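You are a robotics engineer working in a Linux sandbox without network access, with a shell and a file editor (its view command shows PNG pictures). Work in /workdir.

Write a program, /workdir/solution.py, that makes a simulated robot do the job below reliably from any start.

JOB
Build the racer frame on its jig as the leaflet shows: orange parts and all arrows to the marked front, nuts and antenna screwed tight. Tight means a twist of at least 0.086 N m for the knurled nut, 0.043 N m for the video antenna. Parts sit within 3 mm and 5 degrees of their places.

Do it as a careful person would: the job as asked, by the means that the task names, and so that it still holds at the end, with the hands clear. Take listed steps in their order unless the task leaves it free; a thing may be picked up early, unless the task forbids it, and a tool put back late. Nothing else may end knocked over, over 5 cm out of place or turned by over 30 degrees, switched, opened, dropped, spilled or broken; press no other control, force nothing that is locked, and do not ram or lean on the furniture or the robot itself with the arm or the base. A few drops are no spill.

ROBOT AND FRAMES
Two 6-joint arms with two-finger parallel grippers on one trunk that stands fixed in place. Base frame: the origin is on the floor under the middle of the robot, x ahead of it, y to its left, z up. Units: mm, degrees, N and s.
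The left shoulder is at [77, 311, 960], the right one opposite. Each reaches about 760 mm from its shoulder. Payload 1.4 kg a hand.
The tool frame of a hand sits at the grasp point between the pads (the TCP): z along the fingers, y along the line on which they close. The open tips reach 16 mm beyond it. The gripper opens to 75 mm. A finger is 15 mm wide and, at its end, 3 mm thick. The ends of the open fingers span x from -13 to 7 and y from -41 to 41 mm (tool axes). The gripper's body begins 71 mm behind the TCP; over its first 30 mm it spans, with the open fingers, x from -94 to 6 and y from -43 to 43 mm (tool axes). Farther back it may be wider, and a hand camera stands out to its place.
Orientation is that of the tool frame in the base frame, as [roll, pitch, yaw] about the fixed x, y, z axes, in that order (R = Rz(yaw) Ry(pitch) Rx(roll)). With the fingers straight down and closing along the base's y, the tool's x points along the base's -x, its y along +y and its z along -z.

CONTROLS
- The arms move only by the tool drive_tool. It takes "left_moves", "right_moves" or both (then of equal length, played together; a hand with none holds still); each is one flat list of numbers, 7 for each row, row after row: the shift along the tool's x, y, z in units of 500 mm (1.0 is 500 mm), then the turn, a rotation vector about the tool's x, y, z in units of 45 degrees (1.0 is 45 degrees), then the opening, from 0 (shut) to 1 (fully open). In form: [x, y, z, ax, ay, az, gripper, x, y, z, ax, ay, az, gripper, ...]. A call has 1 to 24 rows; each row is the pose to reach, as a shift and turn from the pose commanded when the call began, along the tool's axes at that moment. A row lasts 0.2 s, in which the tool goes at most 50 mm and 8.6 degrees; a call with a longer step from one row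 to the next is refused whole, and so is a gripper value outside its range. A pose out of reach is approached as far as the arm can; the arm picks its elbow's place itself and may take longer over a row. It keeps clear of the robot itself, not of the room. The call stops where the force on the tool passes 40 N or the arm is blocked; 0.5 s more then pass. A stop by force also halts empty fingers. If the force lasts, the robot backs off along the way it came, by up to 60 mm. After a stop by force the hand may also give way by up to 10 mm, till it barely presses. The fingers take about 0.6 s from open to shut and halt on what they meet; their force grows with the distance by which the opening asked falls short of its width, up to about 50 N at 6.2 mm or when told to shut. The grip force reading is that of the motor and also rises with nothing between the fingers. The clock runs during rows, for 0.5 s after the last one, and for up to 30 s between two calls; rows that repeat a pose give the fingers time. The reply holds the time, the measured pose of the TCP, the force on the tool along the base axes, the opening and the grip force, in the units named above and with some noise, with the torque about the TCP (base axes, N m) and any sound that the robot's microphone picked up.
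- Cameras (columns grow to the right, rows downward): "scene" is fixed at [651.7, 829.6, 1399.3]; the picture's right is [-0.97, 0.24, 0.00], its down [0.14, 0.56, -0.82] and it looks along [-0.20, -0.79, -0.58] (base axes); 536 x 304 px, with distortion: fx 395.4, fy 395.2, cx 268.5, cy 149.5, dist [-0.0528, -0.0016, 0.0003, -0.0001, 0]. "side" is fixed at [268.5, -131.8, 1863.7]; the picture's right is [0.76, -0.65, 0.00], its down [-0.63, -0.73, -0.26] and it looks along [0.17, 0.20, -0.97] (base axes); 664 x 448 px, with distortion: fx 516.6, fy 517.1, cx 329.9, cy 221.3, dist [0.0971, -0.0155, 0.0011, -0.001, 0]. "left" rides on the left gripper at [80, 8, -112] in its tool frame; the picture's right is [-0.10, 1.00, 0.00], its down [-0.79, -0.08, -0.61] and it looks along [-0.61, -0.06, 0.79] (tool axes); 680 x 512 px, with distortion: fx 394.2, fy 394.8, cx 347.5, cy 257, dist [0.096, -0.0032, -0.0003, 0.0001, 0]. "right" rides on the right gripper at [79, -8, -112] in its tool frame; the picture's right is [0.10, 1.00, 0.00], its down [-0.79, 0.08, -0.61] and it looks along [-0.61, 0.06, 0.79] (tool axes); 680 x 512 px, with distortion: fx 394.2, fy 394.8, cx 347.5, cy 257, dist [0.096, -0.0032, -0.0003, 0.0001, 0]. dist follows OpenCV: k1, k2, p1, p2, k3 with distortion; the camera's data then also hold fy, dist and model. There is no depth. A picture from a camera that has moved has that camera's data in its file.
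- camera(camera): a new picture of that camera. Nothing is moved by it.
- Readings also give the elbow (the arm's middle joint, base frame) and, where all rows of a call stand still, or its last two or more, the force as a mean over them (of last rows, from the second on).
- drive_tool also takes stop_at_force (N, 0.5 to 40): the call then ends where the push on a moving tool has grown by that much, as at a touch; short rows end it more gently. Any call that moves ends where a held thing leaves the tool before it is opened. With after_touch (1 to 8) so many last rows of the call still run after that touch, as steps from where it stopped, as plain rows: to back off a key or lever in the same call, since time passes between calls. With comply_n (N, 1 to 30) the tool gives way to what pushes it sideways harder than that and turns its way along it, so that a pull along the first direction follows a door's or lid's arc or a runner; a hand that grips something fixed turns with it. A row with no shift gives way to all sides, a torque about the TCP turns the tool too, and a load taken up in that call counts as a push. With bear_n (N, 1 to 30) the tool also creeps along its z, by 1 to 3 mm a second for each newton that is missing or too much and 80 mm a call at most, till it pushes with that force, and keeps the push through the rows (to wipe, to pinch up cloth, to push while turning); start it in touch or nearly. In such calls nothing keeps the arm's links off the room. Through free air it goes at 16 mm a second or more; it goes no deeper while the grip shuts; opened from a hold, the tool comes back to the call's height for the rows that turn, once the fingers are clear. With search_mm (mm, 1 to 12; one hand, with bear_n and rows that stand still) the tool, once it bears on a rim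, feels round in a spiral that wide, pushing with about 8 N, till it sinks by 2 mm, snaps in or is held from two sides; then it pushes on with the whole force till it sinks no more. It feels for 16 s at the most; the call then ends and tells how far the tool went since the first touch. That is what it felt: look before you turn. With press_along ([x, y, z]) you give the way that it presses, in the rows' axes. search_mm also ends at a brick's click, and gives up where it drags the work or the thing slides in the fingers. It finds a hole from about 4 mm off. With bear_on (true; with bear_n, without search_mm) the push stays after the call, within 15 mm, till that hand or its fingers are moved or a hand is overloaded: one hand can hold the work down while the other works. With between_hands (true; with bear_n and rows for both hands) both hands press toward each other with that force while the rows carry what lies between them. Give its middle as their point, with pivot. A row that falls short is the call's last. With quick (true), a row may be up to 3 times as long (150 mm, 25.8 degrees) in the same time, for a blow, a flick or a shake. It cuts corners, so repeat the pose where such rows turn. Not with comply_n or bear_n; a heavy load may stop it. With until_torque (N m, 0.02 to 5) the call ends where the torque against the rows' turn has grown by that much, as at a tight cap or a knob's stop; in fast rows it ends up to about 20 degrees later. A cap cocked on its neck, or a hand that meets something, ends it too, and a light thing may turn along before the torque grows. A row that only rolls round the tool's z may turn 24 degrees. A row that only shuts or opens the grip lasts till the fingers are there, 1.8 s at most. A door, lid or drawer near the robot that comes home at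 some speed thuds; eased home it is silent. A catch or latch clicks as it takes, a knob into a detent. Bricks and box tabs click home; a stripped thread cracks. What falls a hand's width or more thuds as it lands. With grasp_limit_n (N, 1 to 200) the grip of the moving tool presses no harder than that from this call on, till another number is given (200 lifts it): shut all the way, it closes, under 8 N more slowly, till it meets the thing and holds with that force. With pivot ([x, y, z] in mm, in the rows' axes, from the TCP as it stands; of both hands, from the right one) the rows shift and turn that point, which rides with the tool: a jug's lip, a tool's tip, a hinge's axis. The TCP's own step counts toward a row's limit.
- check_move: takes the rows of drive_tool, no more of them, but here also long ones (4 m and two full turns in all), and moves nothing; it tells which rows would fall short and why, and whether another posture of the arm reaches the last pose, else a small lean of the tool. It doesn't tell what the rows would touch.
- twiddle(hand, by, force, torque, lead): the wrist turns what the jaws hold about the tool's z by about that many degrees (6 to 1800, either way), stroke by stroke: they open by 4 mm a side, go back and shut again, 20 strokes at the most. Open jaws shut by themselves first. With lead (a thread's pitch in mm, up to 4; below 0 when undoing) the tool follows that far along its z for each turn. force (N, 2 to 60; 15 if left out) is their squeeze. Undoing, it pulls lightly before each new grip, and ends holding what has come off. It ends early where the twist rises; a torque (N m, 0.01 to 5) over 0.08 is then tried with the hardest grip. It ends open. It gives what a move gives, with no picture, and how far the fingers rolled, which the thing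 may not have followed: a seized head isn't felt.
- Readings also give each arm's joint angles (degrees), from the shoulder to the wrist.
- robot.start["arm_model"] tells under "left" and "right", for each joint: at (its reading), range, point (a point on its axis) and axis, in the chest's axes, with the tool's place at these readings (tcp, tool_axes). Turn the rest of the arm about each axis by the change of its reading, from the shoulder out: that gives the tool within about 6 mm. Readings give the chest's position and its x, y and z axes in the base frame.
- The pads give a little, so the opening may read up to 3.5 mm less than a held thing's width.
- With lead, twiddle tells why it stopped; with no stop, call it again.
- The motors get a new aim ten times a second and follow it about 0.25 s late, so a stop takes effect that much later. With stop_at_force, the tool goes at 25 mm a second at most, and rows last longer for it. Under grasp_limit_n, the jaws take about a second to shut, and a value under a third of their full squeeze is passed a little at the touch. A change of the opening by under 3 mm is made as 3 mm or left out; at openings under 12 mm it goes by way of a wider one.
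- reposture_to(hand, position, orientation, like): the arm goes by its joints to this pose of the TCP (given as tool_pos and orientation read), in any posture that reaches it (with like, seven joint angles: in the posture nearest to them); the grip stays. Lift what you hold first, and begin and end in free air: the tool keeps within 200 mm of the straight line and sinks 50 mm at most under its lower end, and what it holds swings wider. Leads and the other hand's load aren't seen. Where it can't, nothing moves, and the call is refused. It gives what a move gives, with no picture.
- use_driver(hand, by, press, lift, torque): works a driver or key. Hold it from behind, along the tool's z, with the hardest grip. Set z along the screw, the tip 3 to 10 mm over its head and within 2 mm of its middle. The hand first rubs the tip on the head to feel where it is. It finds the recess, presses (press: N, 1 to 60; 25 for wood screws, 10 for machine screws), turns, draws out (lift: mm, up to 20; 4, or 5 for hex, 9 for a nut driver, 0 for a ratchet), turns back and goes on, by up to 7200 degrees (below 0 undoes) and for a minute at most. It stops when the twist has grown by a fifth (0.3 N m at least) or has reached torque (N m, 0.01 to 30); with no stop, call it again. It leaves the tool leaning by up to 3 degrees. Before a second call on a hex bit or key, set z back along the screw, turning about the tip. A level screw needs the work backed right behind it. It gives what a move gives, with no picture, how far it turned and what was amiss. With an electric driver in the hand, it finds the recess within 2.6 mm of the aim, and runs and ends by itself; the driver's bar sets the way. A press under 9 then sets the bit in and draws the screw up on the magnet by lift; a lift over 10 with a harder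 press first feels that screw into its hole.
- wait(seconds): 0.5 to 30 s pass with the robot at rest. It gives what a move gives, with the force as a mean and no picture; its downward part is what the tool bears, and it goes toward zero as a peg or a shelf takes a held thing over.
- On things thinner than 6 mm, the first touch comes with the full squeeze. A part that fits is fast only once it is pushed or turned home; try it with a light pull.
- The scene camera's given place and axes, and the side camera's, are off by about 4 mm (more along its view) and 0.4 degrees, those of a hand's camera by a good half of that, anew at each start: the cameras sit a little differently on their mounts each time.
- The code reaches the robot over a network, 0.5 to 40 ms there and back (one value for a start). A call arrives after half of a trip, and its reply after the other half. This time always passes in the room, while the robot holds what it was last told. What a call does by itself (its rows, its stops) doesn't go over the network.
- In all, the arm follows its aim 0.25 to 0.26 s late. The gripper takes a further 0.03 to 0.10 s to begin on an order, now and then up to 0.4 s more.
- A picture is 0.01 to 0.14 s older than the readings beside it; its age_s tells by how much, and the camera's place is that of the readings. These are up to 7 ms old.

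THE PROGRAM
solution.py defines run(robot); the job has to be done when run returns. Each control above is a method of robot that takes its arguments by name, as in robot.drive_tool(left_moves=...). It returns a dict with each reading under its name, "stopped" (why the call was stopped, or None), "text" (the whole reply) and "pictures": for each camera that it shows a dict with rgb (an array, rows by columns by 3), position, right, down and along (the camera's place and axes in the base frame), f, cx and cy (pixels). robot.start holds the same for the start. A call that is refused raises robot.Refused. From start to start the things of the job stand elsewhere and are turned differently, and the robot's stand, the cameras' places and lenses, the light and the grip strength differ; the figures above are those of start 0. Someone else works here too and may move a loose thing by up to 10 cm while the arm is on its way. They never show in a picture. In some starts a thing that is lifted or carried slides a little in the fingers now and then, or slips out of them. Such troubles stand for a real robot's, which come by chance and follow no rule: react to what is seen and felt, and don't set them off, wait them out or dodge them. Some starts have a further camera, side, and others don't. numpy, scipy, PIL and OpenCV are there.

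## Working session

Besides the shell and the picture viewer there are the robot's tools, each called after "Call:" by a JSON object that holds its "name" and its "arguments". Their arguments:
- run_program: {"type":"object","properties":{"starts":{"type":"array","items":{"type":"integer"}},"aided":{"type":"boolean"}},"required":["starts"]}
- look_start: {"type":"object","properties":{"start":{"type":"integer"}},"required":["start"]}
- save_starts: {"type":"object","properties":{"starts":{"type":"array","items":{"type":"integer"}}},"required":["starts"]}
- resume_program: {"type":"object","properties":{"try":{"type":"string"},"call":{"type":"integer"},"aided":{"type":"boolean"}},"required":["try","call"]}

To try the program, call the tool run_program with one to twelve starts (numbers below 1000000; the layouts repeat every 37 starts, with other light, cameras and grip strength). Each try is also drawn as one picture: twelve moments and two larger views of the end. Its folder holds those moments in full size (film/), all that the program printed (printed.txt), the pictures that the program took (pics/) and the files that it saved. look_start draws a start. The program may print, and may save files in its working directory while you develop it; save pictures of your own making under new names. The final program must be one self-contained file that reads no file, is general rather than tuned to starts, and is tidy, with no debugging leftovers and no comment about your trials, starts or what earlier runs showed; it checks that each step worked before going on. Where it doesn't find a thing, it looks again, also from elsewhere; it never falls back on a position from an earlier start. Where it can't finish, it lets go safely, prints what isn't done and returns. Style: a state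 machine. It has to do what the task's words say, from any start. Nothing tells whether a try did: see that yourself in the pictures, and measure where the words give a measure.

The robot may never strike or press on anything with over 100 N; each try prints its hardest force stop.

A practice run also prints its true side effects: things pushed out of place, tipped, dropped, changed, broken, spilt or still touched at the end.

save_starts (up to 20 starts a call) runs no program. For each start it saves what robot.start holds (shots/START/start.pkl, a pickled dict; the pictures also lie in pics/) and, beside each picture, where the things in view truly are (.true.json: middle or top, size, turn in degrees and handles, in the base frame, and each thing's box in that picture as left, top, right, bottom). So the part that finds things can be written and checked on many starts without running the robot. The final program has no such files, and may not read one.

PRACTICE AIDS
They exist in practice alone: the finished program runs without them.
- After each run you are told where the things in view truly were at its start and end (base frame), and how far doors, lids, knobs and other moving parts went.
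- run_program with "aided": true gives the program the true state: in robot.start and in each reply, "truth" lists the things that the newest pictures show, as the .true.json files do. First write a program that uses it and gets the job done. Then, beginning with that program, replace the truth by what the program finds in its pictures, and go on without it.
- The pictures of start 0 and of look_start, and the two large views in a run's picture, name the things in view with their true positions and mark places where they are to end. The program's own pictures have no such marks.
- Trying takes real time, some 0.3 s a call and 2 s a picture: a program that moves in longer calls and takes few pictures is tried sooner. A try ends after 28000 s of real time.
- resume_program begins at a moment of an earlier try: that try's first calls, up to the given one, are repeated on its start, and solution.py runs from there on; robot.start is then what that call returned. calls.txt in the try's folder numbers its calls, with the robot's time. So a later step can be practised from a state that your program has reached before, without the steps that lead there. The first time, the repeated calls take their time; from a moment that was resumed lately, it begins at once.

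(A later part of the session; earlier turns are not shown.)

```bash
cd /workdir; ls; wc -l src/* dev/*.py; cat src/10_geom.py src/20_models.py
```

```text
dev
old
pics
runs
shots
solution.py
src
start0
view
   332 src/10_geom.py
   197 src/20_models.py
   315 src/30_vision.py
   323 src/40_arm.py
   108 src/50_kinds.py
   351 src/60_world.py
   308 src/70_plan.py
   216 src/75_skills.py
   121 src/80_job.py
   104 dev/ba.py
    31 dev/base0.py
     8 dev/build.py
    34 dev/fake.py
    80 dev/hook.py
    44 dev/kin0.py
    38 dev/lib0.py
    14 dev/m.py
    17 dev/mont.py
    25 dev/note.py
    30 dev/rect0.py
    16 dev/rp.py
  2296 dev/sol.py
    22 dev/summ.py
    21 dev/t1.py
    30 dev/t10.py
     9 dev/t11.py
    25 dev/t2.py
     7 dev/t20.py
     5 dev/t21.py
    21 dev/t22.py
    19 dev/t23.py
    16 dev/t24.py
     6 dev/t25.py
    15 dev/t26.py
    10 dev/t27.py
    11 dev/t28.py
    15 dev/t3.py
    21 dev/t30.py
    33 dev/t4.py
    33 dev/t5.py
     6 dev/t6.py
    15 dev/t7.py
    29 dev/t8.py
    15 dev/t9.py
    41 dev/tools.py
    41 dev/x_ctl.py
    29 dev/x_ctl2.py
     9 dev/x_reach.py
    13 dev/x_why.py
  5525 total
"""Builds the racer frame on its jig.

Every picture of a hand camera is matched against edge models of the board and the parts.
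That gives the true pose of the hand, of the part it holds and of the pins it goes onto.
The world frame is the board's: origin on its top under the middle of the frame, x to the
frame's tail, z up. Poses are 4x4 matrices, twists are (shift in mm, turn in radians).
"""
import itertools
import math

import cv2
import numpy as np
from scipy.linalg import block_diag
from scipy.spatial import ConvexHull, cKDTree

cv2.setNumThreads(1)
RNG = np.random.default_rng(0)
DEG = math.pi / 180
UP = np.array([0.0, 0.0, 1.0])


# ---------------------------------------------------------------- poses

def unit(v):
    v = np.asarray(v, float)
    return v / np.maximum(np.linalg.norm(v, axis=-1, keepdims=True), 1e-12)


def norm(v):
    return float(np.linalg.norm(v))


def wrap(degrees):
    return (degrees + 180) % 360 - 180


def rotation(vector):
    return cv2.Rodrigues(np.asarray(vector, float))[0]


def rotvec(R):
    axis = np.array([R[2, 1] - R[1, 2], R[0, 2] - R[2, 0], R[1, 0] - R[0, 1]]) / 2
    sine, cosine = norm(axis), (np.trace(R) - 1) / 2
    if cosine < -0.99:
        return cv2.Rodrigues(np.ascontiguousarray(R))[0].ravel()
    return axis * (math.atan2(sine, cosine) / sine if sine > 1e-9 else 1.0)


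def pose(p=(0, 0, 0), R=None):
    T = np.eye(4)
    T[:3, 3] = p
    if R is not None:
        T[:3, :3] = R
    return T


def shift(x=0.0, y=0.0, z=0.0):
    return pose((x, y, z))


def turn(x=0.0, y=0.0, z=0.0):
    """Turns about the fixed x, y and z axes in that order, in degrees."""
    return pose(R=rotation([0, 0, z * DEG]) @ rotation([0, y * DEG, 0]) @ rotation([x * DEG, 0, 0]))


def inv(T):
    return pose(-T[:3, :3].T @ T[:3, 3], T[:3, :3].T)


def apply(T, points):
    return np.asarray(points) @ T[:3, :3].T + T[:3, 3]


def twist(T):
    return np.concatenate([T[:3, 3], rotvec(T[:3, :3])])


def untwist(v):
    return pose(v[:3], rotation(v[3:]))


def blend(A, B, share):
    return A @ untwist(share * twist(inv(A) @ B))


def skew(v):
    return np.array([[0, -v[2], v[1]], [v[2], 0, -v[0]], [-v[1], v[0], 0]])


def adjoint(T):
    """Carries a twist from T's own frame to the frame that T is given in."""
    A = np.zeros((6, 6))
    A[:3, :3] = A[3:, 3:] = T[:3, :3]
    A[:3, 3:] = skew(T[:3, 3]) @ T[:3, :3]
    return A


def carry(cov, T):
    A = adjoint(T)
    return A @ cov @ A.T


def spread(mm, degrees):
    """Covariance of a twist from its standard deviations."""
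    return np.diag(np.concatenate([np.ones(3) * mm, np.ones(3) * degrees * DEG]) ** 2)


def heading(T):
    return math.degrees(math.atan2(T[1, 0], T[0, 0]))


def lean(T):
    return math.degrees(math.acos(np.clip(T[2, 2], -1, 1)))


def angle_between(A, B):
    return math.degrees(norm(rotvec(A[:3, :3].T @ B[:3, :3])))


# ---------------------------------------------------------------- edge models

def circle(r, n=24, at=(0, 0), phase=0.0):
    a = (np.arange(n) + phase) * 2 * math.pi / n
    return np.stack([at[0] + r * np.cos(a), at[1] + r * np.sin(a)], 1)


def rounded(corners, n=4):
    """Outline through corners (x, y, radius), each rounded off with its radius."""
    corners = np.asarray(corners, float)
    points = []
    for before, here, after in zip(np.roll(corners, 1, 0), corners, np.roll(corners, -1, 0)):
        a, b = unit(before[:2] - here[:2]), unit(after[:2] - here[:2])
        if here[2] == 0:
            points.append(here[:2])
            continue
        half = math.acos(np.clip(a @ b, -1, 1)) / 2
        centre = here[:2] + unit(a + b) * here[2] / math.sin(half)
        ends = [here[:2] + d * here[2] / math.tan(half) - centre for d in (a, b)]
        first = math.atan2(ends[0][1], ends[0][0])
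        sweep = wrap(math.degrees(math.atan2(ends[1][1], ends[1][0]) - first)) * DEG
        for t in first + sweep * np.linspace(0, 1, n + 1):
            points.append(centre + here[2] * np.array([math.cos(t), math.sin(t)]))
    return np.array(points)


def oblong(x0, x1, y0, y1, r=0.0):
    return rounded([(x1, y0, r), (x1, y1, r), (x0, y1, r), (x0, y0, r)], 3)


def mirrored(half):
    """Completes an outline from its y > 0 half, listed from +x to -x."""
    half = np.array(half, float)
    return np.vstack([half, half[::-1] * [1, -1, 1][:half.shape[1]]])


def quartered(quarter):
    """Completes an outline from its quarter with x, y > 0."""
    return mirrored(quarter + [(-x, *rest) for x, *rest in quarter[::-1]])


def softened(outline):
    """Cuts an outline's corners, twice."""
    for _ in range(2):
        after = np.roll(outline, -1, 0)
        outline = np.stack([0.75 * outline + 0.25 * after, 0.25 * outline + 0.75 * after], 1).reshape(-1, 2)
    return outline


def level(outline, z):
    return np.column_stack([outline, np.full(len(outline), float(z))])


def pieces(length, step):
    return np.maximum(1, np.round(length / step)).astype(int)


class Solid:
    """A convex lump that hides what lies behind it and that the hands must keep out of."""

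    def __init__(self, points):
        hull = ConvexHull(points)
        self.points = points[hull.vertices]
        self.planes = np.unique(np.round(hull.equations, 3), axis=0)
        self.centre = (points.min(0) + points.max(0)) / 2
        self.radius = np.linalg.norm(points - self.centre, axis=1).max()


class Shape:
    """Sampled edges, coloured surface spots and convex solids of one rigid thing.

    An edge row holds its point, its direction, the normals of its two faces and whether
    it shows only in outline. A spot row holds its point, its normal and its colour.
    """

    def __init__(self, step=1.5):
        self.step = step
        self.edges = np.zeros((0, 13))
        self.spots = np.zeros((0, 7))
        self.solids = []

    def _sample(self, a, b, n1, n2, smooth, step):
        count = pieces(np.linalg.norm(b - a, axis=1), step or self.step)
        i = np.repeat(np.arange(len(a)), count)
        t = np.concatenate([(np.arange(c) + 0.5) / c for c in count])[:, None]
        rows = np.column_stack([a[i] + (b - a)[i] * t, unit(b - a)[i], n1[i], n2[i], smooth[i]])
        self.edges = np.vstack([self.edges, rows])

    def loft(self, rings, colour=None, T=np.eye(4), step=None, convex=True):
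        """A body through rings of equally many points, counter-clockwise from the last."""
        rings = apply(T, np.array(rings))
        ahead = np.roll(rings, -1, 1)
        sides = unit(np.cross(ahead[:-1] - rings[1:], ahead[1:] - rings[:-1]))
        caps = unit(np.cross(rings, ahead).sum(1))
        faces = np.concatenate([-caps[0] + 0 * sides[:1], sides, caps[-1] + 0 * sides[:1]])
        groups = ((rings, ahead, faces[:-1], faces[1:]),
                  (rings[:-1], rings[1:], np.roll(sides, 1, 1), sides))
        for group in groups:
            a, b, n1, n2 = (g.reshape(-1, 3) for g in group)
            self._sample(a, b, n1, n2, (n1 * n2).sum(1) > 0.6, step)
        if convex:
            self.lump(rings[:, ::max(1, rings.shape[1] // 12)].reshape(-1, 3))
        if colour is not None:
            self._cover(rings, ahead, sides, caps, colour, convex)

    def _cover(self, rings, ahead, sides, caps, colour, convex):
        a, b, c, d = (g.reshape(-1, 3) for g in (rings[:-1], ahead[:-1], rings[1:], ahead[1:]))
        normals = sides.reshape(-1, 3)
        if convex:
            for ring, after, cap in ((rings[0], ahead[0], -caps[0]), (rings[-1], ahead[-1], caps[-1])):
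                middle = ring * 0 + ring.mean(0)
                a, b, c, d = (np.vstack(p) for p in ((a, ring), (b, after), (c, middle), (d, middle)))
                normals = np.vstack([normals, ring * 0 + cap])
        area = np.linalg.norm(np.cross(d - a, c - b), axis=1) / 2
        count = int(np.clip(area.sum() / 14, 6, 200))
        i = np.searchsorted(np.cumsum(area), (np.arange(count) + 0.5) / count * area.sum())
        u, v = (0.15 + 0.7 * (np.arange(count)[:, None] * k % 1) for k in (0.7549, 0.5698))
        points = (a[i] * (1 - u) + b[i] * u) * (1 - v) + (c[i] * (1 - u) + d[i] * u) * v
        self.paint(points, colour, normals[i])

    def prism(self, outline, z0, z1, colour=None, bevel=0.0, **more):
        rings = [level(outline, z0), level(outline, z1)]
        if bevel:
            small = (outline - outline.mean(0)) * (1 - 2 * bevel / np.ptp(outline, axis=0)) + outline.mean(0)
            rings = [level(small, z0), level(outline, z0 + bevel), level(outline, z1 - bevel), level(small, z1)]
        self.loft(rings, colour, **more)

    def lathe(self, profile, colour=None, at=(0, 0), n=24, **more):
        self.loft([level(circle(r, n, at), z) for r, z in profile], colour, **more)

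    def line(self, outline, z, T=np.eye(4), step=None):
        """A closed line on a face that looks along z: a print, a hole's rim."""
        a = apply(T, level(outline, z))
        normal = a * 0 + T[:3, 2]
        self._sample(a, np.roll(a, -1, 0), normal, normal, np.zeros(len(a)), step)

    def add(self, other, T):
        """Takes in another shape, placed at T."""
        self.edges = np.vstack([self.edges, move_edges(other.edges, T)])
        self.spots = np.vstack([self.spots, move_spots(other.spots, T)])
        for solid in other.solids:
            self.lump(apply(T, solid.points))

    def cloud(self, solids=None, step=2.5):
        """Points all over the solids' faces, about that far apart."""
        points = []
        for solid in solids or self.solids:
            for corners in solid.points[ConvexHull(solid.points).simplices]:
                lengths = np.linalg.norm(corners - np.roll(corners, 1, 0), axis=1)
                a, b, c = np.roll(corners, 1 - int(lengths.argmin()), 0)
                u, v = (g.reshape(-1, 1) for g in np.meshgrid(
                    *(np.linspace(0, 1, 2 + int(2 * n / step)) for n in (lengths.min(), lengths.max()))))
                points.append((a * (1 - u) + b * u) * (1 - v) + c * v)
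        points = np.vstack(points)
        return points[np.unique(np.round(points / step), axis=0, return_index=True)[1]]

    def lump(self, points):
        self.solids.append(Solid(np.asarray(points, float)))

    def slab(self, outline, z0, z1):
        self.lump(np.vstack([level(outline, z0), level(outline, z1)]))

    def paint(self, points, colour, normal=UP):
        rows = np.column_stack([points, points * 0 + normal, np.full(len(points), colour)])
        self.spots = np.vstack([self.spots, rows])

    def fill(self, outline, z, colour, step=4.0):
        """Colours the inside of an outline on a level face."""
        lo, hi = outline.min(0), outline.max(0)
        grid = itertools.product(*(np.arange(a + step / 3, b, step) for a, b in zip(lo, hi)))
        contour = outline.astype(np.float32)
        inside = [p for p in grid if cv2.pointPolygonTest(contour, p, True) > step / 5]
        self.paint(level(np.array(inside), z), colour)


def move_edges(edges, T):
    R = T[:3, :3].T
    return np.column_stack([apply(T, edges[:, :3]), edges[:, 3:6] @ R, edges[:, 6:9] @ R,
                            edges[:, 9:12] @ R, edges[:, 12]])


def move_spots(spots, T):
    return np.column_stack([apply(T, spots[:, :3]), spots[:, 3:6] @ T[:3, :3].T, spots[:, 6]])


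def hidden(points, bodies, margin=-0.3):
    """Which points (camera frame) lie behind a solid of the bodies [(shape, pose), ...]."""
    out = np.zeros(len(points), bool)
    distance = np.linalg.norm(points, axis=1)
    rays = points / distance[:, None]
    for shape, T in bodies if len(points) else ():
        local, eye = apply(inv(T), points), inv(T)[:3, 3]
        centres = apply(T, [s.centre for s in shape.solids])
        along = rays @ centres.T
        radii = np.array([s.radius for s in shape.solids]) + max(margin, 0)
        near = ((centres ** 2).sum(1) - along ** 2 < radii ** 2) & (along - radii < distance[:, None])
        for k in np.flatnonzero(near.any(0)):
            i = np.flatnonzero(near[:, k] & ~out)
            planes = shape.solids[k].planes
            here = local[i] @ planes[:, :3].T + planes[:, 3] - margin
            there = planes[:, :3] @ eye + planes[:, 3] - margin
            t = here / (here - there + 1e-9)
            enter = np.where(here > 0, np.where(there > 0, 2, t), 0).max(1)
            leave = np.where((there > 0) & (here <= 0), t, 1).min(1)
            out[i] = enter < leave
    return out


def behind_balls(points, balls):
    """Which points (camera frame) lie behind one of the balls (rows of middle and radius)."""
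    distance = np.linalg.norm(points, axis=-1, keepdims=True)
    along = points / distance @ balls[:, :3].T
    return (((balls[:, :3] ** 2).sum(1) - along ** 2 < balls[:, 3] ** 2) & (along > 0) & (along < distance)).any(-1)


# ---------------------------------------------------------------- the things

ORANGE, BLUE, PURPLE, GREEN, RED, GOLD, GREY, WHITE, MAT, WOOD = range(10)
CORNERS = np.array([(1, 1), (-1, 1), (-1, -1), (1, -1)])
INNER, OUTER = 15.25, 28
RAILS = ([(-154.6, 93.9, y, 8) for y in (195.75, 277.53)]
         + [(10, 100, y + side * 13, 8) for y in (-163, -267) for side in (1, -1)]
         + [(-51, -19, y + side * INNER, 7) for y in (-163, -239) for side in (1, -1)])
PEG = (-35, -300)


def arrow(tip, neck, tail, wide, narrow):
    return np.array([(tip, 0), (neck, -wide), (neck, -narrow), (tail, -narrow),
                     (tail, narrow), (neck, narrow), (neck, wide)])


def board_shape():
    s = Shape(2)
    s.prism(oblong(-179.46, 119.44, -339.34, 339.18, 6.95), -11, 0, step=9)
    s.fill(oblong(-178, 118, -338, 338), 0, WOOD, 30)
    s.paint(level(np.array([(x, y) for x in (-200, 135) for y in range(-330, 340, 30)]
                           + [(x, y) for y in (-360, 360) for x in range(-180, 130, 20)]), -11), MAT)
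    for corner in CORNERS:
        s.prism(circle(10.93, 24, corner * 80), 0, 19.77, WHITE)
    for end in (turn(), turn(z=180)):
        wall, side, top = 72.73, 20.78, 19.84
        s.prism(oblong(wall, 77.7, -side, side), 0, top, WHITE, T=end, step=3)
        cheek = oblong(52.26, wall, 15.5, side)
        for outline in (cheek, cheek[::-1] * [1, -1]):
            s.prism(outline, 0, top, T=end, step=3)
    s.slab(oblong(-72, 72, -15, 15), 0, 18)
    for x0, x1, y, top in RAILS:
        s.prism(oblong(x0, x1, y - 4, y + 4), 0, top, step=6)
    s.slab(circle(1.5, 6, PEG), 0, 7)
    return s


def base_shape():
    s = Shape(1.5)
    outline = softened(quartered([(72.6, 13.08), (72.51, 15.4), (66, 15.69), (50, 15.01), (40.45, 14.41), (35.88, 35.34), (22.56, 36.56), (10.18, 20.38)]))
    s.prism(outline, 18, 20, convex=False)
    s.fill(outline, 20, GREY, 8)
    s.line(arrow(-69.75, -63.28, -58.44, 5.44, 2.0), 20)
    s.slab(oblong(-72, 72, -15, 15), 18, 20)
    s.slab(oblong(-30, 30, -21, 21), 18, 20)
    for x in (1, -1):
        s.slab(np.vstack([circle(8, 8, (x * OUTER, y)) for y in (OUTER, -OUTER)]), 18, 20)
    for corner in CORNERS:
        thick, thin_pin = 1.99, 1.49
        s.lathe([(thick, 20), (thick, 60.34), (1.07, 62.47)], at=corner * OUTER, n=12, step=2)
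        s.lathe([(thin_pin, 20), (thin_pin, 47.58), (0.82, 49.43)], at=corner * INNER, n=12, step=2)
    return s


def finger_shape(side):
    """The finger on the tool's +y or -y side, with its pad at y = 0."""
    s = Shape(1.5)
    rings = [level(oblong(x0, x1, *sorted((side * inside, side * outside))), z) for z, x0, x1, inside, outside in (
        (-62, -62.0, 7.56, 3.06, 25.94), (-45, -48.33, 5.84, 2.87, 21.44), (-28, -44.19, 6.03, 1.75, 13.99),
        (-8, -28.43, 5.02, 1.04, 7.17), (4, -16.22, 5.7, 0.09, 4.84), (13, -8.17, 5.69, 0.16, 3.15), (16, -5.35, 5.22, 0.21, 2.9))]
    s.loft(rings, convex=False)
    s.edges = s.edges[(np.abs(s.edges[:, 5]) > 0.3) & (s.edges[:, 2] > -48) | (s.edges[:, 2] > 14)]
    for pair in zip(rings, rings[1:]):
        s.lump(np.vstack(pair))
    s.slab(oblong(-94, 8, *sorted((-side * 45, side * 28))), -86, -62)
    return s


def waisted_plate():
    s = Shape(1.5)
    outline = softened(quartered([(41.06, 19.41), (33.46, 37.08), (20.8, 34.66), (10.1, 20.53)]))
    s.prism(outline, 0, 2, convex=False)
    s.fill(outline, 2, GREY, 7)
    s.slab(oblong(-38, 38, -21, 21), 0, 2)
    for x in (1, -1):
        s.slab(outline[outline[:, 0] * x > 18][::2], 0, 2)
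    for corner in CORNERS:
        s.line(circle(2.44, 12, corner * OUTER), 2)
    return s


def clamp_shape():
    s = waisted_plate()
    for corner in CORNERS:
        s.line(circle(1.89, 12, corner * INNER), 2)
    return s


def top_shape():
    s = waisted_plate()
    s.prism(rounded(quartered([(33.79, 10.5, 2), (15.13, 14.56, 0)])), 2, 3.71)
    return s


def circuit_board(half, colour, grommet):
    s = Shape(1.2)
    s.prism(oblong(-half, half, -half, half, 2.56), 3.85, 3.89, colour)
    for corner in CORNERS:
        s.lathe([(2.46, 0), (3.37, 7.23)], grommet, corner * INNER, 12)
        s.line(circle(1.76, 12, corner * INNER), 7.55)
    return s


def speed_shape():
    s = circuit_board(19.93, GREEN, PURPLE)
    long, wide, top = 14.97, 11.05, 7.41
    s.prism(oblong(-long, long, -wide, wide, 1), 4.59, top, GREEN)
    mark = arrow(-13.25, -5.6, 0.04, 6.66, 2.44)
    s.line(mark, top)
    s.fill(mark, top, WHITE, 2)
    return s


def flight_shape():
    s = circuit_board(18.97, RED, WHITE)
    s.prism(oblong(-4.71, 4.45, 11.53, 18.9), 4.01, 7.36, WHITE)
    s.prism(oblong(-6.66, 6.38, -18.23, -13.15), 4.22, 7.17, WHITE)
    s.prism(oblong(13.59, 18.15, -6.44, 6.61), 7.1, 7.14, WHITE)
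    s.prism(oblong(0.33, 11.34, -5.43, 5.58), 4.12, 5.57, GREY)
    mark = arrow(-17.41, -8.79, -2.1, 7.09, 2.66)
    s.line(mark, 4.27)
    s.fill(mark, 4.6, WHITE, 2)
    return s


def nut_shape():
    s = Shape(1)
    r, rim, bevel, top = 7.58, 6.82, 0.93, 10.07
    s.lathe([(rim, 0), (r, bevel), (r, top - bevel), (rim, top)], PURPLE)
    s.line(circle(1.96, 12), top)
    return s


def motor_shape(colour):
    """A motor arm along +x, with the motor's axis at the origin."""
    s = Shape(1.5)
    outline = softened(mirrored([(16.4, 4.88), (6.94, 12.24), (-11.81, 11.4), (-22.11, 6.02), (-35.35, 6.18), (-92.41, 6.26), (-97.59, 5.46), (-99.29, 2.17)]))
    s.prism(outline, 0, 5, convex=False)
    s.slab(oblong(-101, -10, -6, 6), 0, 5)
    s.slab(circle(13, 12), 0, 5)
    bell, lid, shaft = 13.01, 21.62, 1.82
    s.lathe([(bell, 7.92), (bell, lid - 1), (12.58, lid)])
    s.paint(level(circle(bell, 40), 15), colour, level(circle(1, 40), 0))
    s.lathe([(shaft, lid + 2), (shaft, 40.01)], n=12)
    s.prism(oblong(-55.61, -24.61, -1, 1) * [1, 3.77], 5, 7.78, colour)
    s.fill(oblong(-100, -60, -6, 6), 5, GREY, 5)
    for x, r in ((OUTER, 1.75), (INNER, 1.31)):
        s.line(circle(r, 12, ((x - 80) * math.sqrt(2), 0)), 5)
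    return s


def sleeved_mount(colour, way):
    """Two sleeves on the y axis, with wings that run along x (way: 1 or -1) to a body."""
    s = Shape(1.5)
    r, low, top, wing_low, wing_top, half = 5.34, 7.13, 30.67, 8.63, 28.34, 1.72
    for side in (1, -1):
        sleeve, root = np.array([0, side * OUTER]), np.array([way * 17.41, side * 11.65])
        s.lathe([(r, low), (r, top - 0.86), (r - 0.7, top)], colour, sleeve, 20)
        s.line(circle(2.96, 12, sleeve), top)
        along = root - sleeve
        T = pose((*sleeve, 0)) @ turn(z=math.degrees(math.atan2(along[1], along[0])))
        s.prism(oblong(r - 1, norm(along), -half, half), wing_low, wing_top, colour, T=T)
    return s


def cage_shape():
    s = sleeved_mount(ORANGE, -1)
    cheek = rounded([(-15.49, 0, 1), (-15.65, 30.05, 2), (-36.56, 29.94, 3), (-42.09, 15.56, 3), (-40.53, 0, 1)], 2)
    inside, outside = 10.24, 13.89
    for z0, z1 in ((inside, outside), (-outside, -inside)):
        s.prism(cheek, z0, z1, ORANGE, T=turn(x=90))
    camera = shift(-26.87, 0, 15.29) @ turn(y=-66.83)
    s.prism(oblong(-9.06, 8.37, -1, 1) * [1, 9.5], -6.57, 7.17, GREY, T=camera)
    s.lathe([(7.34, 11.67), (7.47, 16.32)], GREY, n=16, T=camera)
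    s.lathe([(5.8, 6.5), (6.0, 11.09)], n=16, T=camera)
    s.slab(oblong(-43, -16, -10, 10), 0, 2)
    return s


def tail_shape():
    s = sleeved_mount(BLUE, 1)
    half, top, stud = 13.79, 30.29, (32.93, 0)
    s.prism(oblong(15.99, 41.62, -half, half, 2.64), 0, top, BLUE)
    s.prism(circle(4.62, 6, stud), top, 31.63, GOLD)
    s.lathe([(3.21, 32.58), (3.14, 36.15), (2.11, 38.52)], GOLD, stud, 12)
    return s


def antenna_shape():
    s = Shape(1.2)
    foot, neck, stem, cap = 10.07, 33.94, 2.38, 8.28
    s.prism(circle(6.92, 6), 0, foot, GOLD)
    s.lathe([(stem, foot), (stem, neck)], GREY, n=12)
    s.lathe([(2.68, neck), (cap, 39.55), (cap, 51.06), (6.78, 54.03)], RED)
    return s
```

```bash
cd /workdir; cat src/40_arm.py src/50_kinds.py
```

```text
# ---------------------------------------------------------------- the arms

UPPER, FORE, ELBOW_BEND, WRIST, SHOULDER_OUT = 264.0, 252.2, 13.77 * DEG, 74.0, 20.0
TCP_FROM_WRIST = np.array([44.0, 0.0, 166.3])
DOWN = np.diag([-1.0, 1.0, -1.0])
LOWEST = np.array([-140, -88, 30, -88, -88, -118]) * DEG
HIGHEST = np.array([140, 118, 175, 88, 88, 118]) * DEG
OPEN = 75.0


def hand_pose(point, yaw, tilt):
    """The tool at a point: its fingers lean forward by tilt, and forward is at yaw."""
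    return pose(point) @ turn(y=-tilt, z=yaw) @ pose(R=DOWN)


def forward(q):
    """Tool pose in the shoulder's frame, its Jacobian (tool frame) and the joints' loads."""
    swing = turn(z=q[0] / DEG)[:3, :3]
    out, across = swing[:, 0], swing[:, 1]
    pitch = q[1] + q[2] + q[3] - math.pi
    shoulder = SHOULDER_OUT * out
    elbow = shoulder + UPPER * (math.sin(q[1]) * out + math.cos(q[1]) * UP)
    fore = q[1] + q[2] - ELBOW_BEND
    wrist = elbow + FORE * (math.sin(fore) * out + math.cos(fore) * UP)
    link = swing @ rotation([0, pitch, 0])
    centre = wrist - WRIST * link[:, 2]
    R = link @ rotation([q[4], 0, 0]) @ rotation([0, 0, q[5]]) @ DOWN
    tcp = centre + R @ TCP_FROM_WRIST
    points = np.array([0 * UP, shoulder, elbow, wrist, centre, centre])
    axes = np.array([UP, across, across, across, link[:, 0], -R[:, 2]])
    J = np.vstack([R.T @ np.cross(axes, tcp - points).T, R.T @ axes.T])
    masses = np.array([0, 1.2, 1.0, 0.4, 0.4, 0.7])
    middles = np.array([shoulder, (shoulder + elbow) / 2, (elbow + wrist) / 2, (wrist + centre) / 2,
                        centre, tcp + R @ [-40, 0, -90]])
    levers = np.cumsum((masses[:, None] * middles)[::-1], 0)[::-1] - np.cumsum(masses[::-1])[::-1, None] * points
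    return pose(tcp, R), J, (np.cross(levers, -0.00981 * UP) * axes).sum(1)


def backward(T, least_bend=0.0):
    """Joint angles for tool poses in the shoulder's frame, and the degrees left to any limit."""
    R = T[..., :3, :3] @ DOWN
    centre = T[..., :3, 3] - T[..., :3, :3] @ TCP_FROM_WRIST
    swing = np.arctan2(centre[..., 1], centre[..., 0])
    c, s = np.cos(swing)[..., None], np.sin(swing)[..., None]
    out, across = c * R[..., 0, :] + s * R[..., 1, :], c * R[..., 1, :] - s * R[..., 0, :]
    pitch = np.arctan2(out[..., 2], R[..., 2, 2])
    u = np.hypot(centre[..., 0], centre[..., 1]) + WRIST * np.sin(pitch) - SHOULDER_OUT
    z = centre[..., 2] + WRIST * np.cos(pitch)
    cosine = (u * u + z * z - UPPER ** 2 - FORE ** 2) / (2 * UPPER * FORE)
    bend = np.arccos(np.clip(cosine, -1, math.cos(least_bend)))
    upper = np.arctan2(u, z) - np.arctan2(FORE * np.sin(bend), UPPER + FORE * np.cos(bend))
    elbow = bend + ELBOW_BEND
    q = np.stack([swing, upper, elbow, pitch + math.pi - upper - elbow,
                  -np.arcsin(np.clip(across[..., 2], -1, 1)), np.arctan2(across[..., 0], across[..., 1])], -1)
    room = np.minimum(q - LOWEST, HIGHEST - q).min(-1) / DEG
    return q, room - 100 * np.maximum(cosine - 1, 0)


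def tool_reading(reply, hand):
    return pose(reply[hand + "_tool_pos"]) @ turn(*reply[hand + "_orientation"])


def between(A, B, mm, degrees):
    """Poses from A (left out) to B, in steps of at most that length and turn."""
    count = max(1, math.ceil(max(norm(B[:3, 3] - A[:3, 3]) / mm, angle_between(A, B) / degrees)))
    return [blend(A, B, (i + 1) / count) for i in range(count)]


def hand_distance(points, opening):
    """Rough signed distance of points (tool frame) from the hand with its camera."""
    x, y, z = points[..., 0], np.abs(points[..., 1]), points[..., 2]

    def box(*sides):
        sides = np.array(sides)
        return np.sqrt((np.maximum(sides, 0) ** 2).sum(0)) + np.minimum(sides.max(0), 0)

    back = np.interp(z, (-71, -55, -40, -20, 0, 16), (-94, -72, -50, -31, -16, -4))
    outer = np.interp(z, (-71, -45, -28, -8, 4, 16), (28, 21.5, 14, 7.2, 4.9, 3)) + opening / 2
    inner = np.interp(z, (-62, -8, 4), (3, 1, 0)) + opening / 2
    finger = box(np.maximum(x - 6.5, 0.78 * (back - x)), np.maximum(inner - y, 0.95 * (y - outer)),
                 np.maximum(z - 16, -71 - z))
    body = box(np.abs(x + 42) - 53, y - max(46, opening / 2 + 28), np.abs(z + 84) - 22)
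    wrist = box(np.abs(x + 50) - 48, y - 48, np.abs(z + 190) - 85)
    camera = box(np.abs(x - 45) - 50, y - 22, np.abs(z + 120) - 20)
    return np.minimum(np.minimum(finger, body), np.minimum(wrist, camera))


def hand_corners(opening):
    """The points of the hand that can come nearest to a flat top (tool frame)."""
    tip, body = opening / 2 + 3, max(46, opening / 2 + 28)
    side = [(6.5, tip, 16), (-4, tip, 16), (-95, body, -62), (11, body, -62), (95, 22, -100), (95, 22, -140)]
    return np.array(side + [(x, -y, z) for x, y, z in side])


class Trouble(Exception):
    """A step that did not work out."""


class Estimate:
    """Something whose errors have their block in the one covariance that all estimates share."""

    SIZE = 6

    def join(self, shared, first):
        self.shared, self.at = shared, slice(first, first + self.SIZE)

    @property
    def cov(self):
        return self.shared[self.at, self.at].copy()

    def loosen(self, cov):
        self.shared[self.at, self.at] += cov

    def forget(self, kept):
        """Keeps only a share of what is known about each error."""
        self.shared[self.at] *= np.reshape(kept, (-1, 1))
        self.shared[:, self.at] *= kept


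class Arm(Estimate):
    """One arm. Its readings are off; the pictures teach by how much.

    The errors are: joint offsets, joint flex under load, the shoulder's pose, the hand's
    pose, and a rest that holds only near the pose of the last picture.
    """

    SIZE = 30
    REST = spread(0.6, 0.15)

    def __init__(self, robot, hand, board):
        start = robot.start
        self.robot, self.hand = robot, hand
        points = start["arm_model"][hand]["point"]
        chest = pose(start["chest position"], np.array(start["chest axes"]).T)
        self.shoulder = chest @ shift(points[0][0], points[0][1], points[1][2])
        self.stand = inv(board) @ self.shoulder
        self.rig = self.mount = inv(tool_reading(start, hand)) @ View(start["pictures"][hand]).given
        self.mount_cov = spread(2.8, 0.25)
        self.fingers = [finger_shape(1), finger_shape(-1)]
        self.errors = np.zeros(self.SIZE)
        self.take(start)
        self.aim = self.pictured = self.read
        self.trim = np.zeros(6)
        self.grip = min(1.0, self.opening / OPEN)
        self.held = self.other = None

    def join(self, shared, first):
        super().join(shared, first)
        self.loosen(block_diag(np.eye(6) * (2.2 * DEG) ** 2, np.eye(6) * (0.5 * DEG) ** 2,
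                               carry(spread(8, 0.6), inv(self.stand)), spread(0.4, 0.25), self.REST))

    def correct(self, step):
        self.errors = self.errors + step

    def age(self):
        """Lets the rest fade by the way gone since the last picture."""
        way = norm(self.read[:3, 3] - self.pictured[:3, 3]) + 3 * angle_between(self.read, self.pictured)
        fade = np.r_[np.ones(24), np.full(6, math.exp(-(way + min(4 * way, 6) + 1) / 200))]
        self.errors, self.pictured = self.errors * fade, self.read
        self.forget(fade)
        self.loosen(block_diag(np.zeros((24, 24)), (1 - fade[-1] ** 2) * self.REST))

    def take(self, reply):
        self.read = inv(self.shoulder) @ tool_reading(reply, self.hand)
        self.opening = reply[self.hand + "_gripper_width"]
        self.force = np.array(reply[self.hand + "_force"])
        self.torque = np.array(reply[self.hand + "_torque"])

    def call(self, control, **arguments):
        reply = getattr(self.robot, control)(**arguments)
        if self.hand + "_tool_pos" in reply:
            for arm in (self, self.other):
                arm.take(reply)
        return reply

    def _ends(self):
        e = self.errors
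        return self.stand @ untwist(e[12:18]), untwist(e[18:24] + e[24:])

    def model(self, read):
        """The true pose for a reading, and how it changes with the errors."""
        q = backward(read)[0]
        load = forward(q + self.errors[:6])[2]
        T, J, _ = forward(q + self.errors[:6] + self.errors[6:12] * load)
        stand, hand = self._ends()
        return stand @ T @ hand, np.hstack([J, J * load, adjoint(inv(T)), np.eye(6), np.eye(6)])

    def true(self, read):
        return self.model(read)[0]

    @property
    def tool(self):
        return self.true(self.read)

    def joints(self, tools):
        """Joint readings for true poses (flex left out), and the degrees left to any limit."""
        stand, hand = self._ends()
        q, room = backward(inv(stand) @ tools @ inv(hand))
        q = q - self.errors[:6] - self.errors[6:12] * [0, 6, 4, 0.5, 0, 0]
        return q, np.where(room < -12, room, np.minimum(q - LOWEST, HIGHEST - q).min(-1) / DEG)

    def reading(self, tool):
        stand, hand = self._ends()
        q = backward(inv(stand) @ tool @ inv(hand))[0]
        read = forward(q - self.errors[:6] - self.errors[6:12] * forward(q)[2])[0]
        return forward(backward(read, LOWEST[2] - ELBOW_BEND - DEG)[0])[0]

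    def balls(self, tools, opening):
        """For each true pose, the balls (middle, radius) that hold the arm; the last four hold the fingers."""
        stand, hand = self._ends()
        q = backward(inv(stand) @ tools @ inv(hand))[0][:, :, None]
        out = np.hstack([np.cos(q[:, 0]), np.sin(q[:, 0]), 0 * q[:, 0]])
        fore = q[:, 1] + q[:, 2] - ELBOW_BEND
        upper, lower = (mm * (np.sin(a) * out + np.cos(a) * UP) for mm, a in ((UPPER, q[:, 1]), (FORE, fore)))
        links = [SHOULDER_OUT * out + u * upper + v * lower
                 for u, v in ((0.5, 0), (0.75, 0), (1, 0), (1, 0.25), (1, 0.5), (1, 0.75), (1, 1))]
        half = opening / 2
        pairs = [(-68, 14 + half / 2, -84, 38), (-16, 14 + half / 2, -84, 38), (-28, half + 9, -45, 30), (-9, half + 3, -6, 21)]
        own = np.array([(-44, 0, -175, 48), (-44, 0, -130, 48), (30, 0, -122, 28), (76, 0, -120, 30)]
                       + [(x, side * y, z, r) for x, y, z, r in pairs for side in (1, -1)])
        middles = np.concatenate([apply(stand, np.stack(links, 1)),
                                  own[:, :3] @ tools[:, :3, :3].transpose(0, 2, 1) + tools[:, None, :3, 3]], 1)
        return np.dstack([middles, middles[..., 0] * 0 + np.r_[[50] * len(links), own[:, 3]]])

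    def spacing(self, tools, opening, others=None):
        """For each true pose, the gap to the other arm as it stands, or in some poses."""
        other = self.other
        theirs = other.balls(other.tool[None] if others is None else others, other.opening + 6).reshape(-1, 4)
        ours = self.balls(np.array(tools), opening)[:, :, None]
        return (np.linalg.norm(ours[..., :3] - theirs[:, :3], axis=-1) - ours[..., 3] - theirs[:, 3]).min((1, 2))

    def finger_bodies(self, tool, opening=None):
        half = (opening or self.opening) / 2
        return [(shape, tool @ shift(y=side * half)) for shape, side in zip(self.fingers, (1, -1))]

    def picture(self):
        view = View(self.call("camera", camera=self.hand)["pictures"][self.hand])
        if self.mount_cov is not None:
            self.calibrate(view)
        return view

    def calibrate(self, view):
        """Finds where the camera sits on the hand, from the fingers' edges."""
        jaws = Shape()
        for shape, T in self.finger_bodies(np.eye(4)):
            jaws.add(shape, T)
        guess = Guess(jaws, inv(self.rig), carry(self.mount_cov, self.rig))
        view.sight(guess, [])
        fit = view.locate(guess, [], 2500, 3)
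        note('mount', self.hand, fit.share, twist(inv(self.rig) @ inv(fit.T)))  #D
        if fit.share > 0.55:
            self.mount = inv(fit.T)
            self.mount_cov = None if fit.share > 0.75 else self.mount_cov

    def rows(self, aims):
        """The numbers that drive_tool and check_move take for some poses (as read)."""
        steps = [twist(inv(self.aim) @ aim) for aim in aims]
        return {self.hand + "_moves": [float(v) for step in steps for v in (*step[:3] / 500, *step[3:] / DEG / 45, self.grip)]}

    def drive(self, aims, grip=None, **options):
        """Plays poses (as read) row by row. Tells whether the arm got through unstopped."""
        self.grip = self.grip if grip is None else float(np.clip(grip / OPEN, 0, 1))
        for first in range(0, len(aims), 24):
            part = aims[first:first + 24]
            reply = self.call("drive_tool", **self.rows(part), **options)
            trace(self, part)  #D
            self.aim = part[-1]
            if reply["stopped"] or norm(self.read[:3, 3] - self.aim[:3, 3]) > 40:
                note('stopped', self.hand, reply["stopped"], twist(inv(self.aim) @ self.read))  #D
                self.aim, self.trim = self.read, np.zeros(6)
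                return False
        return True

    def meets_other(self, tools, others=()):
        """Whether the robot would hold back this arm on a way, or then the other on a way of its own."""
        ours = [self.reading(T) for T in thin(np.array(tools), 14)]
        theirs = [self.other.reading(T) for T in others]
        try:
            reply = self.robot.check_move(**self.rows(ours + ours[-1:] * len(theirs)),
                                          **self.other.rows([self.other.aim] * len(ours) + theirs))
        except self.robot.Refused:
            return True
        return "other arm" in reply["text"]

    def move(self, tools, grip=None, mm=40, degrees=7.5, hold=0, **options):
        """Goes through true poses, with the trim that makes up for the joints' drag."""
        aims = []
        for tool in tools:
            aim = self.reading(pose(tool[:3, 3] + self.trim[:3], rotation(self.trim[3:]) @ tool[:3, :3]))
            aims += between(aims[-1] if aims else self.aim, aim, mm, degrees)
        return self.drive(aims + aims[-1:] * hold, grip, **options)

    def miss(self, tool):
        """The shift and turn (world axes) that are left to a true pose."""
        now = self.tool
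        return np.concatenate([tool[:3, 3] - now[:3, 3], rotvec(tool[:3, :3] @ now[:3, :3].T)])

    def retrim(self, gain=0.7):
        """Takes a share of the hand's present lag behind its aim into the trim."""
        most = np.array([8, 8, 16, 3 * DEG, 3 * DEG, 3 * DEG])
        self.trim = np.clip(self.trim + gain * (self.miss(self.true(self.aim)) - self.trim), -most, most)

    def off(self, tool, points):
        """How far the worst of some points of the tool is off sideways, and their mean height."""
        off = apply(self.tool, points) - apply(tool, points)
        note('  off', off.mean(0), -self.miss(tool)[3:] / DEG, 'worst', np.linalg.norm(off[:, :2], axis=1).max(), 'trim', self.trim * [1, 1, 1, 57, 57, 57], 'F', self.force)  #D
        return np.linalg.norm(off[:, :2], axis=1).max(), off[:, 2].mean()

    def settle(self, tool, across=1.0, along=1.0, tries=6, points=np.zeros((1, 3)), grip=None):
        """Nudges the tool till some points of it are that near their places, across and along z."""
        for _ in range(tries):
            if not self.move([tool], grip, mm=6, degrees=2, hold=1):
                raise Trouble("the hand ran into something")
            sideways, height = self.off(tool, points)
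            if sideways < across and abs(height) < along:
                return True
            self.retrim(np.array([0.7, 0.7, 0.7 * (abs(height) > along / 2), 0.6, 0.6, 0.6]))
        return False

    def jaws(self, opening, rows=3, **options):
        self.drive([self.aim] * rows, opening, **options)


# ---------------------------------------------------------------- what can be done with each kind

class Kind:
    """A kind of part: how it looks, how it can lie and how it can be held.

    rests lists the directions (own frame) that may point down, the usual ones first.
    A contact is (middle, directions of the approach about z, width, depths of the tips, cost).
    holes lists (x, y, z of the hole's lower end). twin is the turn about z that changes nothing.
    """

    def __init__(self, name, shape, colour, patch, rests, contacts, holes, usual=1, twin=360):
        self.name, self.shape, self.colour, self.patch = name, shape, colour, patch
        self.twin, self.usual, self.rival = twin, usual, None
        self.holes = np.array(holes, float)
        self.cloud = shape.cloud()
        self.middle = (self.cloud.min(0) + self.cloud.max(0)) / 2
        self.radius = np.linalg.norm(self.cloud - self.middle, axis=1).max()
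        self.anchor = shape.spots[shape.spots[:, 6] == colour, :3].mean(0)
        self.rests = [self.resting(unit(down)) for down in rests]
        self.twins = np.array([turn(z=yaw) for yaw in range(0, 360, twin or 15)])
        rows = [row for contact in contacts for row in self.holds(*contact)]
        self.grasps, self.widths, self.touches, self.costs = (np.array(column) for column in zip(*rows))

    def resting(self, down):
        axis = np.cross(down, -UP)
        axis = unit(axis) if norm(axis) > 1e-6 else np.array([1.0, 0, 0])
        T = pose(R=rotation(axis * math.acos(-down[2])))
        return shift(z=-apply(T, self.cloud)[:, 2].min()) @ T

    def holds(self, middle, yaws, width, depths, cost, tilts=range(-30, 61, 6)):
        for yaw, tilt, (rank, depth) in itertools.product(yaws, tilts, enumerate(depths)):
            slope = np.clip(tilt, 0, 90) * DEG
            d = depth / (math.cos(slope) + math.sin(slope)) if depth < 9 else depth - 2 * math.sin(2 * slope)
            G = hand_pose(middle, yaw, tilt) @ shift(min(d, 7) - 6, 0, d - 16)
            if hand_distance(apply(inv(G), self.cloud), width + 2).min() > -0.2:
                yield G, width, middle, cost + 0.4 * rank


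def all_kinds():
    around, steep = range(0, 360, 15), range(-96, 133, 6)
    down, sides = (0, 0, -1), [(0, 1, 0), (0, -1, 0)]
    outer, inner = [(*(c * OUTER), 0) for c in CORNERS], [(*(c * INNER), 0) for c in CORNERS]
    sleeves = [(0, OUTER, 7), (0, -OUTER, 7)]
    waist = [((x, 0, 1), (0,), 42, (5.5, 3.5, 1.3), abs(x) / 10) for x in (0, 4, -4)]
    kinds = {}
    for colour, name in ((ORANGE, "orange"), (BLUE, "blue")):
        kinds[name] = Kind(
            name + " motor arm", motor_shape(colour), colour, 24, [down, (0, 1, 0.3), (0, -1, 0.3)],
            [((0, 0, 15), around, 26, (6.5,), 1.0), ((-40, 0, 2.5), (0, 180), 12.4, (6, 1.3), 0.0)],
            [((x - 80) * math.sqrt(2), 0, 0) for x in (OUTER, INNER)])
    kinds["clamp"] = Kind("arm clamp", clamp_shape(), GREY, 30, [down], waist, outer + inner, twin=180)
    kinds["top"] = Kind("top plate", top_shape(), GREY, 30, [down], waist, outer, twin=180)
    for key, name, shape, colour, width in (("speed", "speed controller", speed_shape(), GREEN, 40),
                                            ("flight", "flight controller", flight_shape(), RED, 38)):
        kinds[key] = Kind(name, shape, colour, 18, [down],
                          [((0, 0, 4), range(0, 360, 90), width, (5, 2.8), 0)], inner)
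    kinds["cage"] = Kind(
        "camera cage", cage_shape(), ORANGE, 24, [down, (-1, 0, 0), (-0.45, 1, 0), (-0.45, -1, 0), (0, 0, 1)],
        [((x, 0, 22), (0, 180), 28, (10, 6), abs(x + 28) / 10, steep) for x in (-28, -32)]
        + [((0, y, 23), around[::2], 10.7, (8,), 3) for y in (OUTER, -OUTER)], sleeves)
    kinds["tail"] = Kind(
        "tail mount", tail_shape(), BLUE, 20, [down, (1, 0, 0), (0.45, 1, 0), (0.45, -1, 0), (0, 0, 1)],
        [((x, 0, 21), (0, 180), 27.6, (10, 6), abs(x - 29) / 10, steep) for x in (29, 34)]
        + [((29, 0, 22), (90, 270), 25.6, (9,), 0.3)]
        + [((0, y, 23), around[::2], 10.7, (8,), 3) for y in (OUTER, -OUTER)], sleeves, usual=2)
    kinds["nut"] = Kind("knurled nut", nut_shape(), PURPLE, 8, [down, (1, 0, 0)],
                        [((0, 0, 6.5), (0,), 15, (4.8, 3.3), 0, steep)], [(0, 0, 0)], twin=0)
    kinds["antenna"] = Kind("video antenna", antenna_shape(), RED, 9, [down, (1, 0, -0.05)],
                            [((0, 0, 45), (0,), 16.6, (6, 4), 0, steep)], [(0, 0, 0)], usual=2, twin=0)
    for a, b in (("orange", "blue"), ("clamp", "top")):
        kinds[a].rival, kinds[b].rival = kinds[b], kinds[a]
    return kinds


class Thing(Estimate):
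    """One part. T is its pose in the world, or in the tool's frame while it is held."""

    def __init__(self, kind):
        self.kind = kind
        self.T = self.last = self.goal = self.holder = self.width = None
        self.near = 1e9

    @property
    def lying(self):
        return self.T is not None and self.holder is None

    @property
    def place(self):
        return self.holder.tool @ self.T if self.holder else self.T

    def set(self, T, cov):
        self.T = T
        self.forget(0.0)
        self.loosen(cov)

    def correct(self, step):
        if self.T is not None:
            self.T = self.T @ untwist(step)

    def lose(self):
        if self.T is not None:
            self.last = apply(self.place, self.kind.middle)
        if self.holder:
            self.holder.held = None
        self.T = self.holder = self.goal = None
        self.near = 1e9
```

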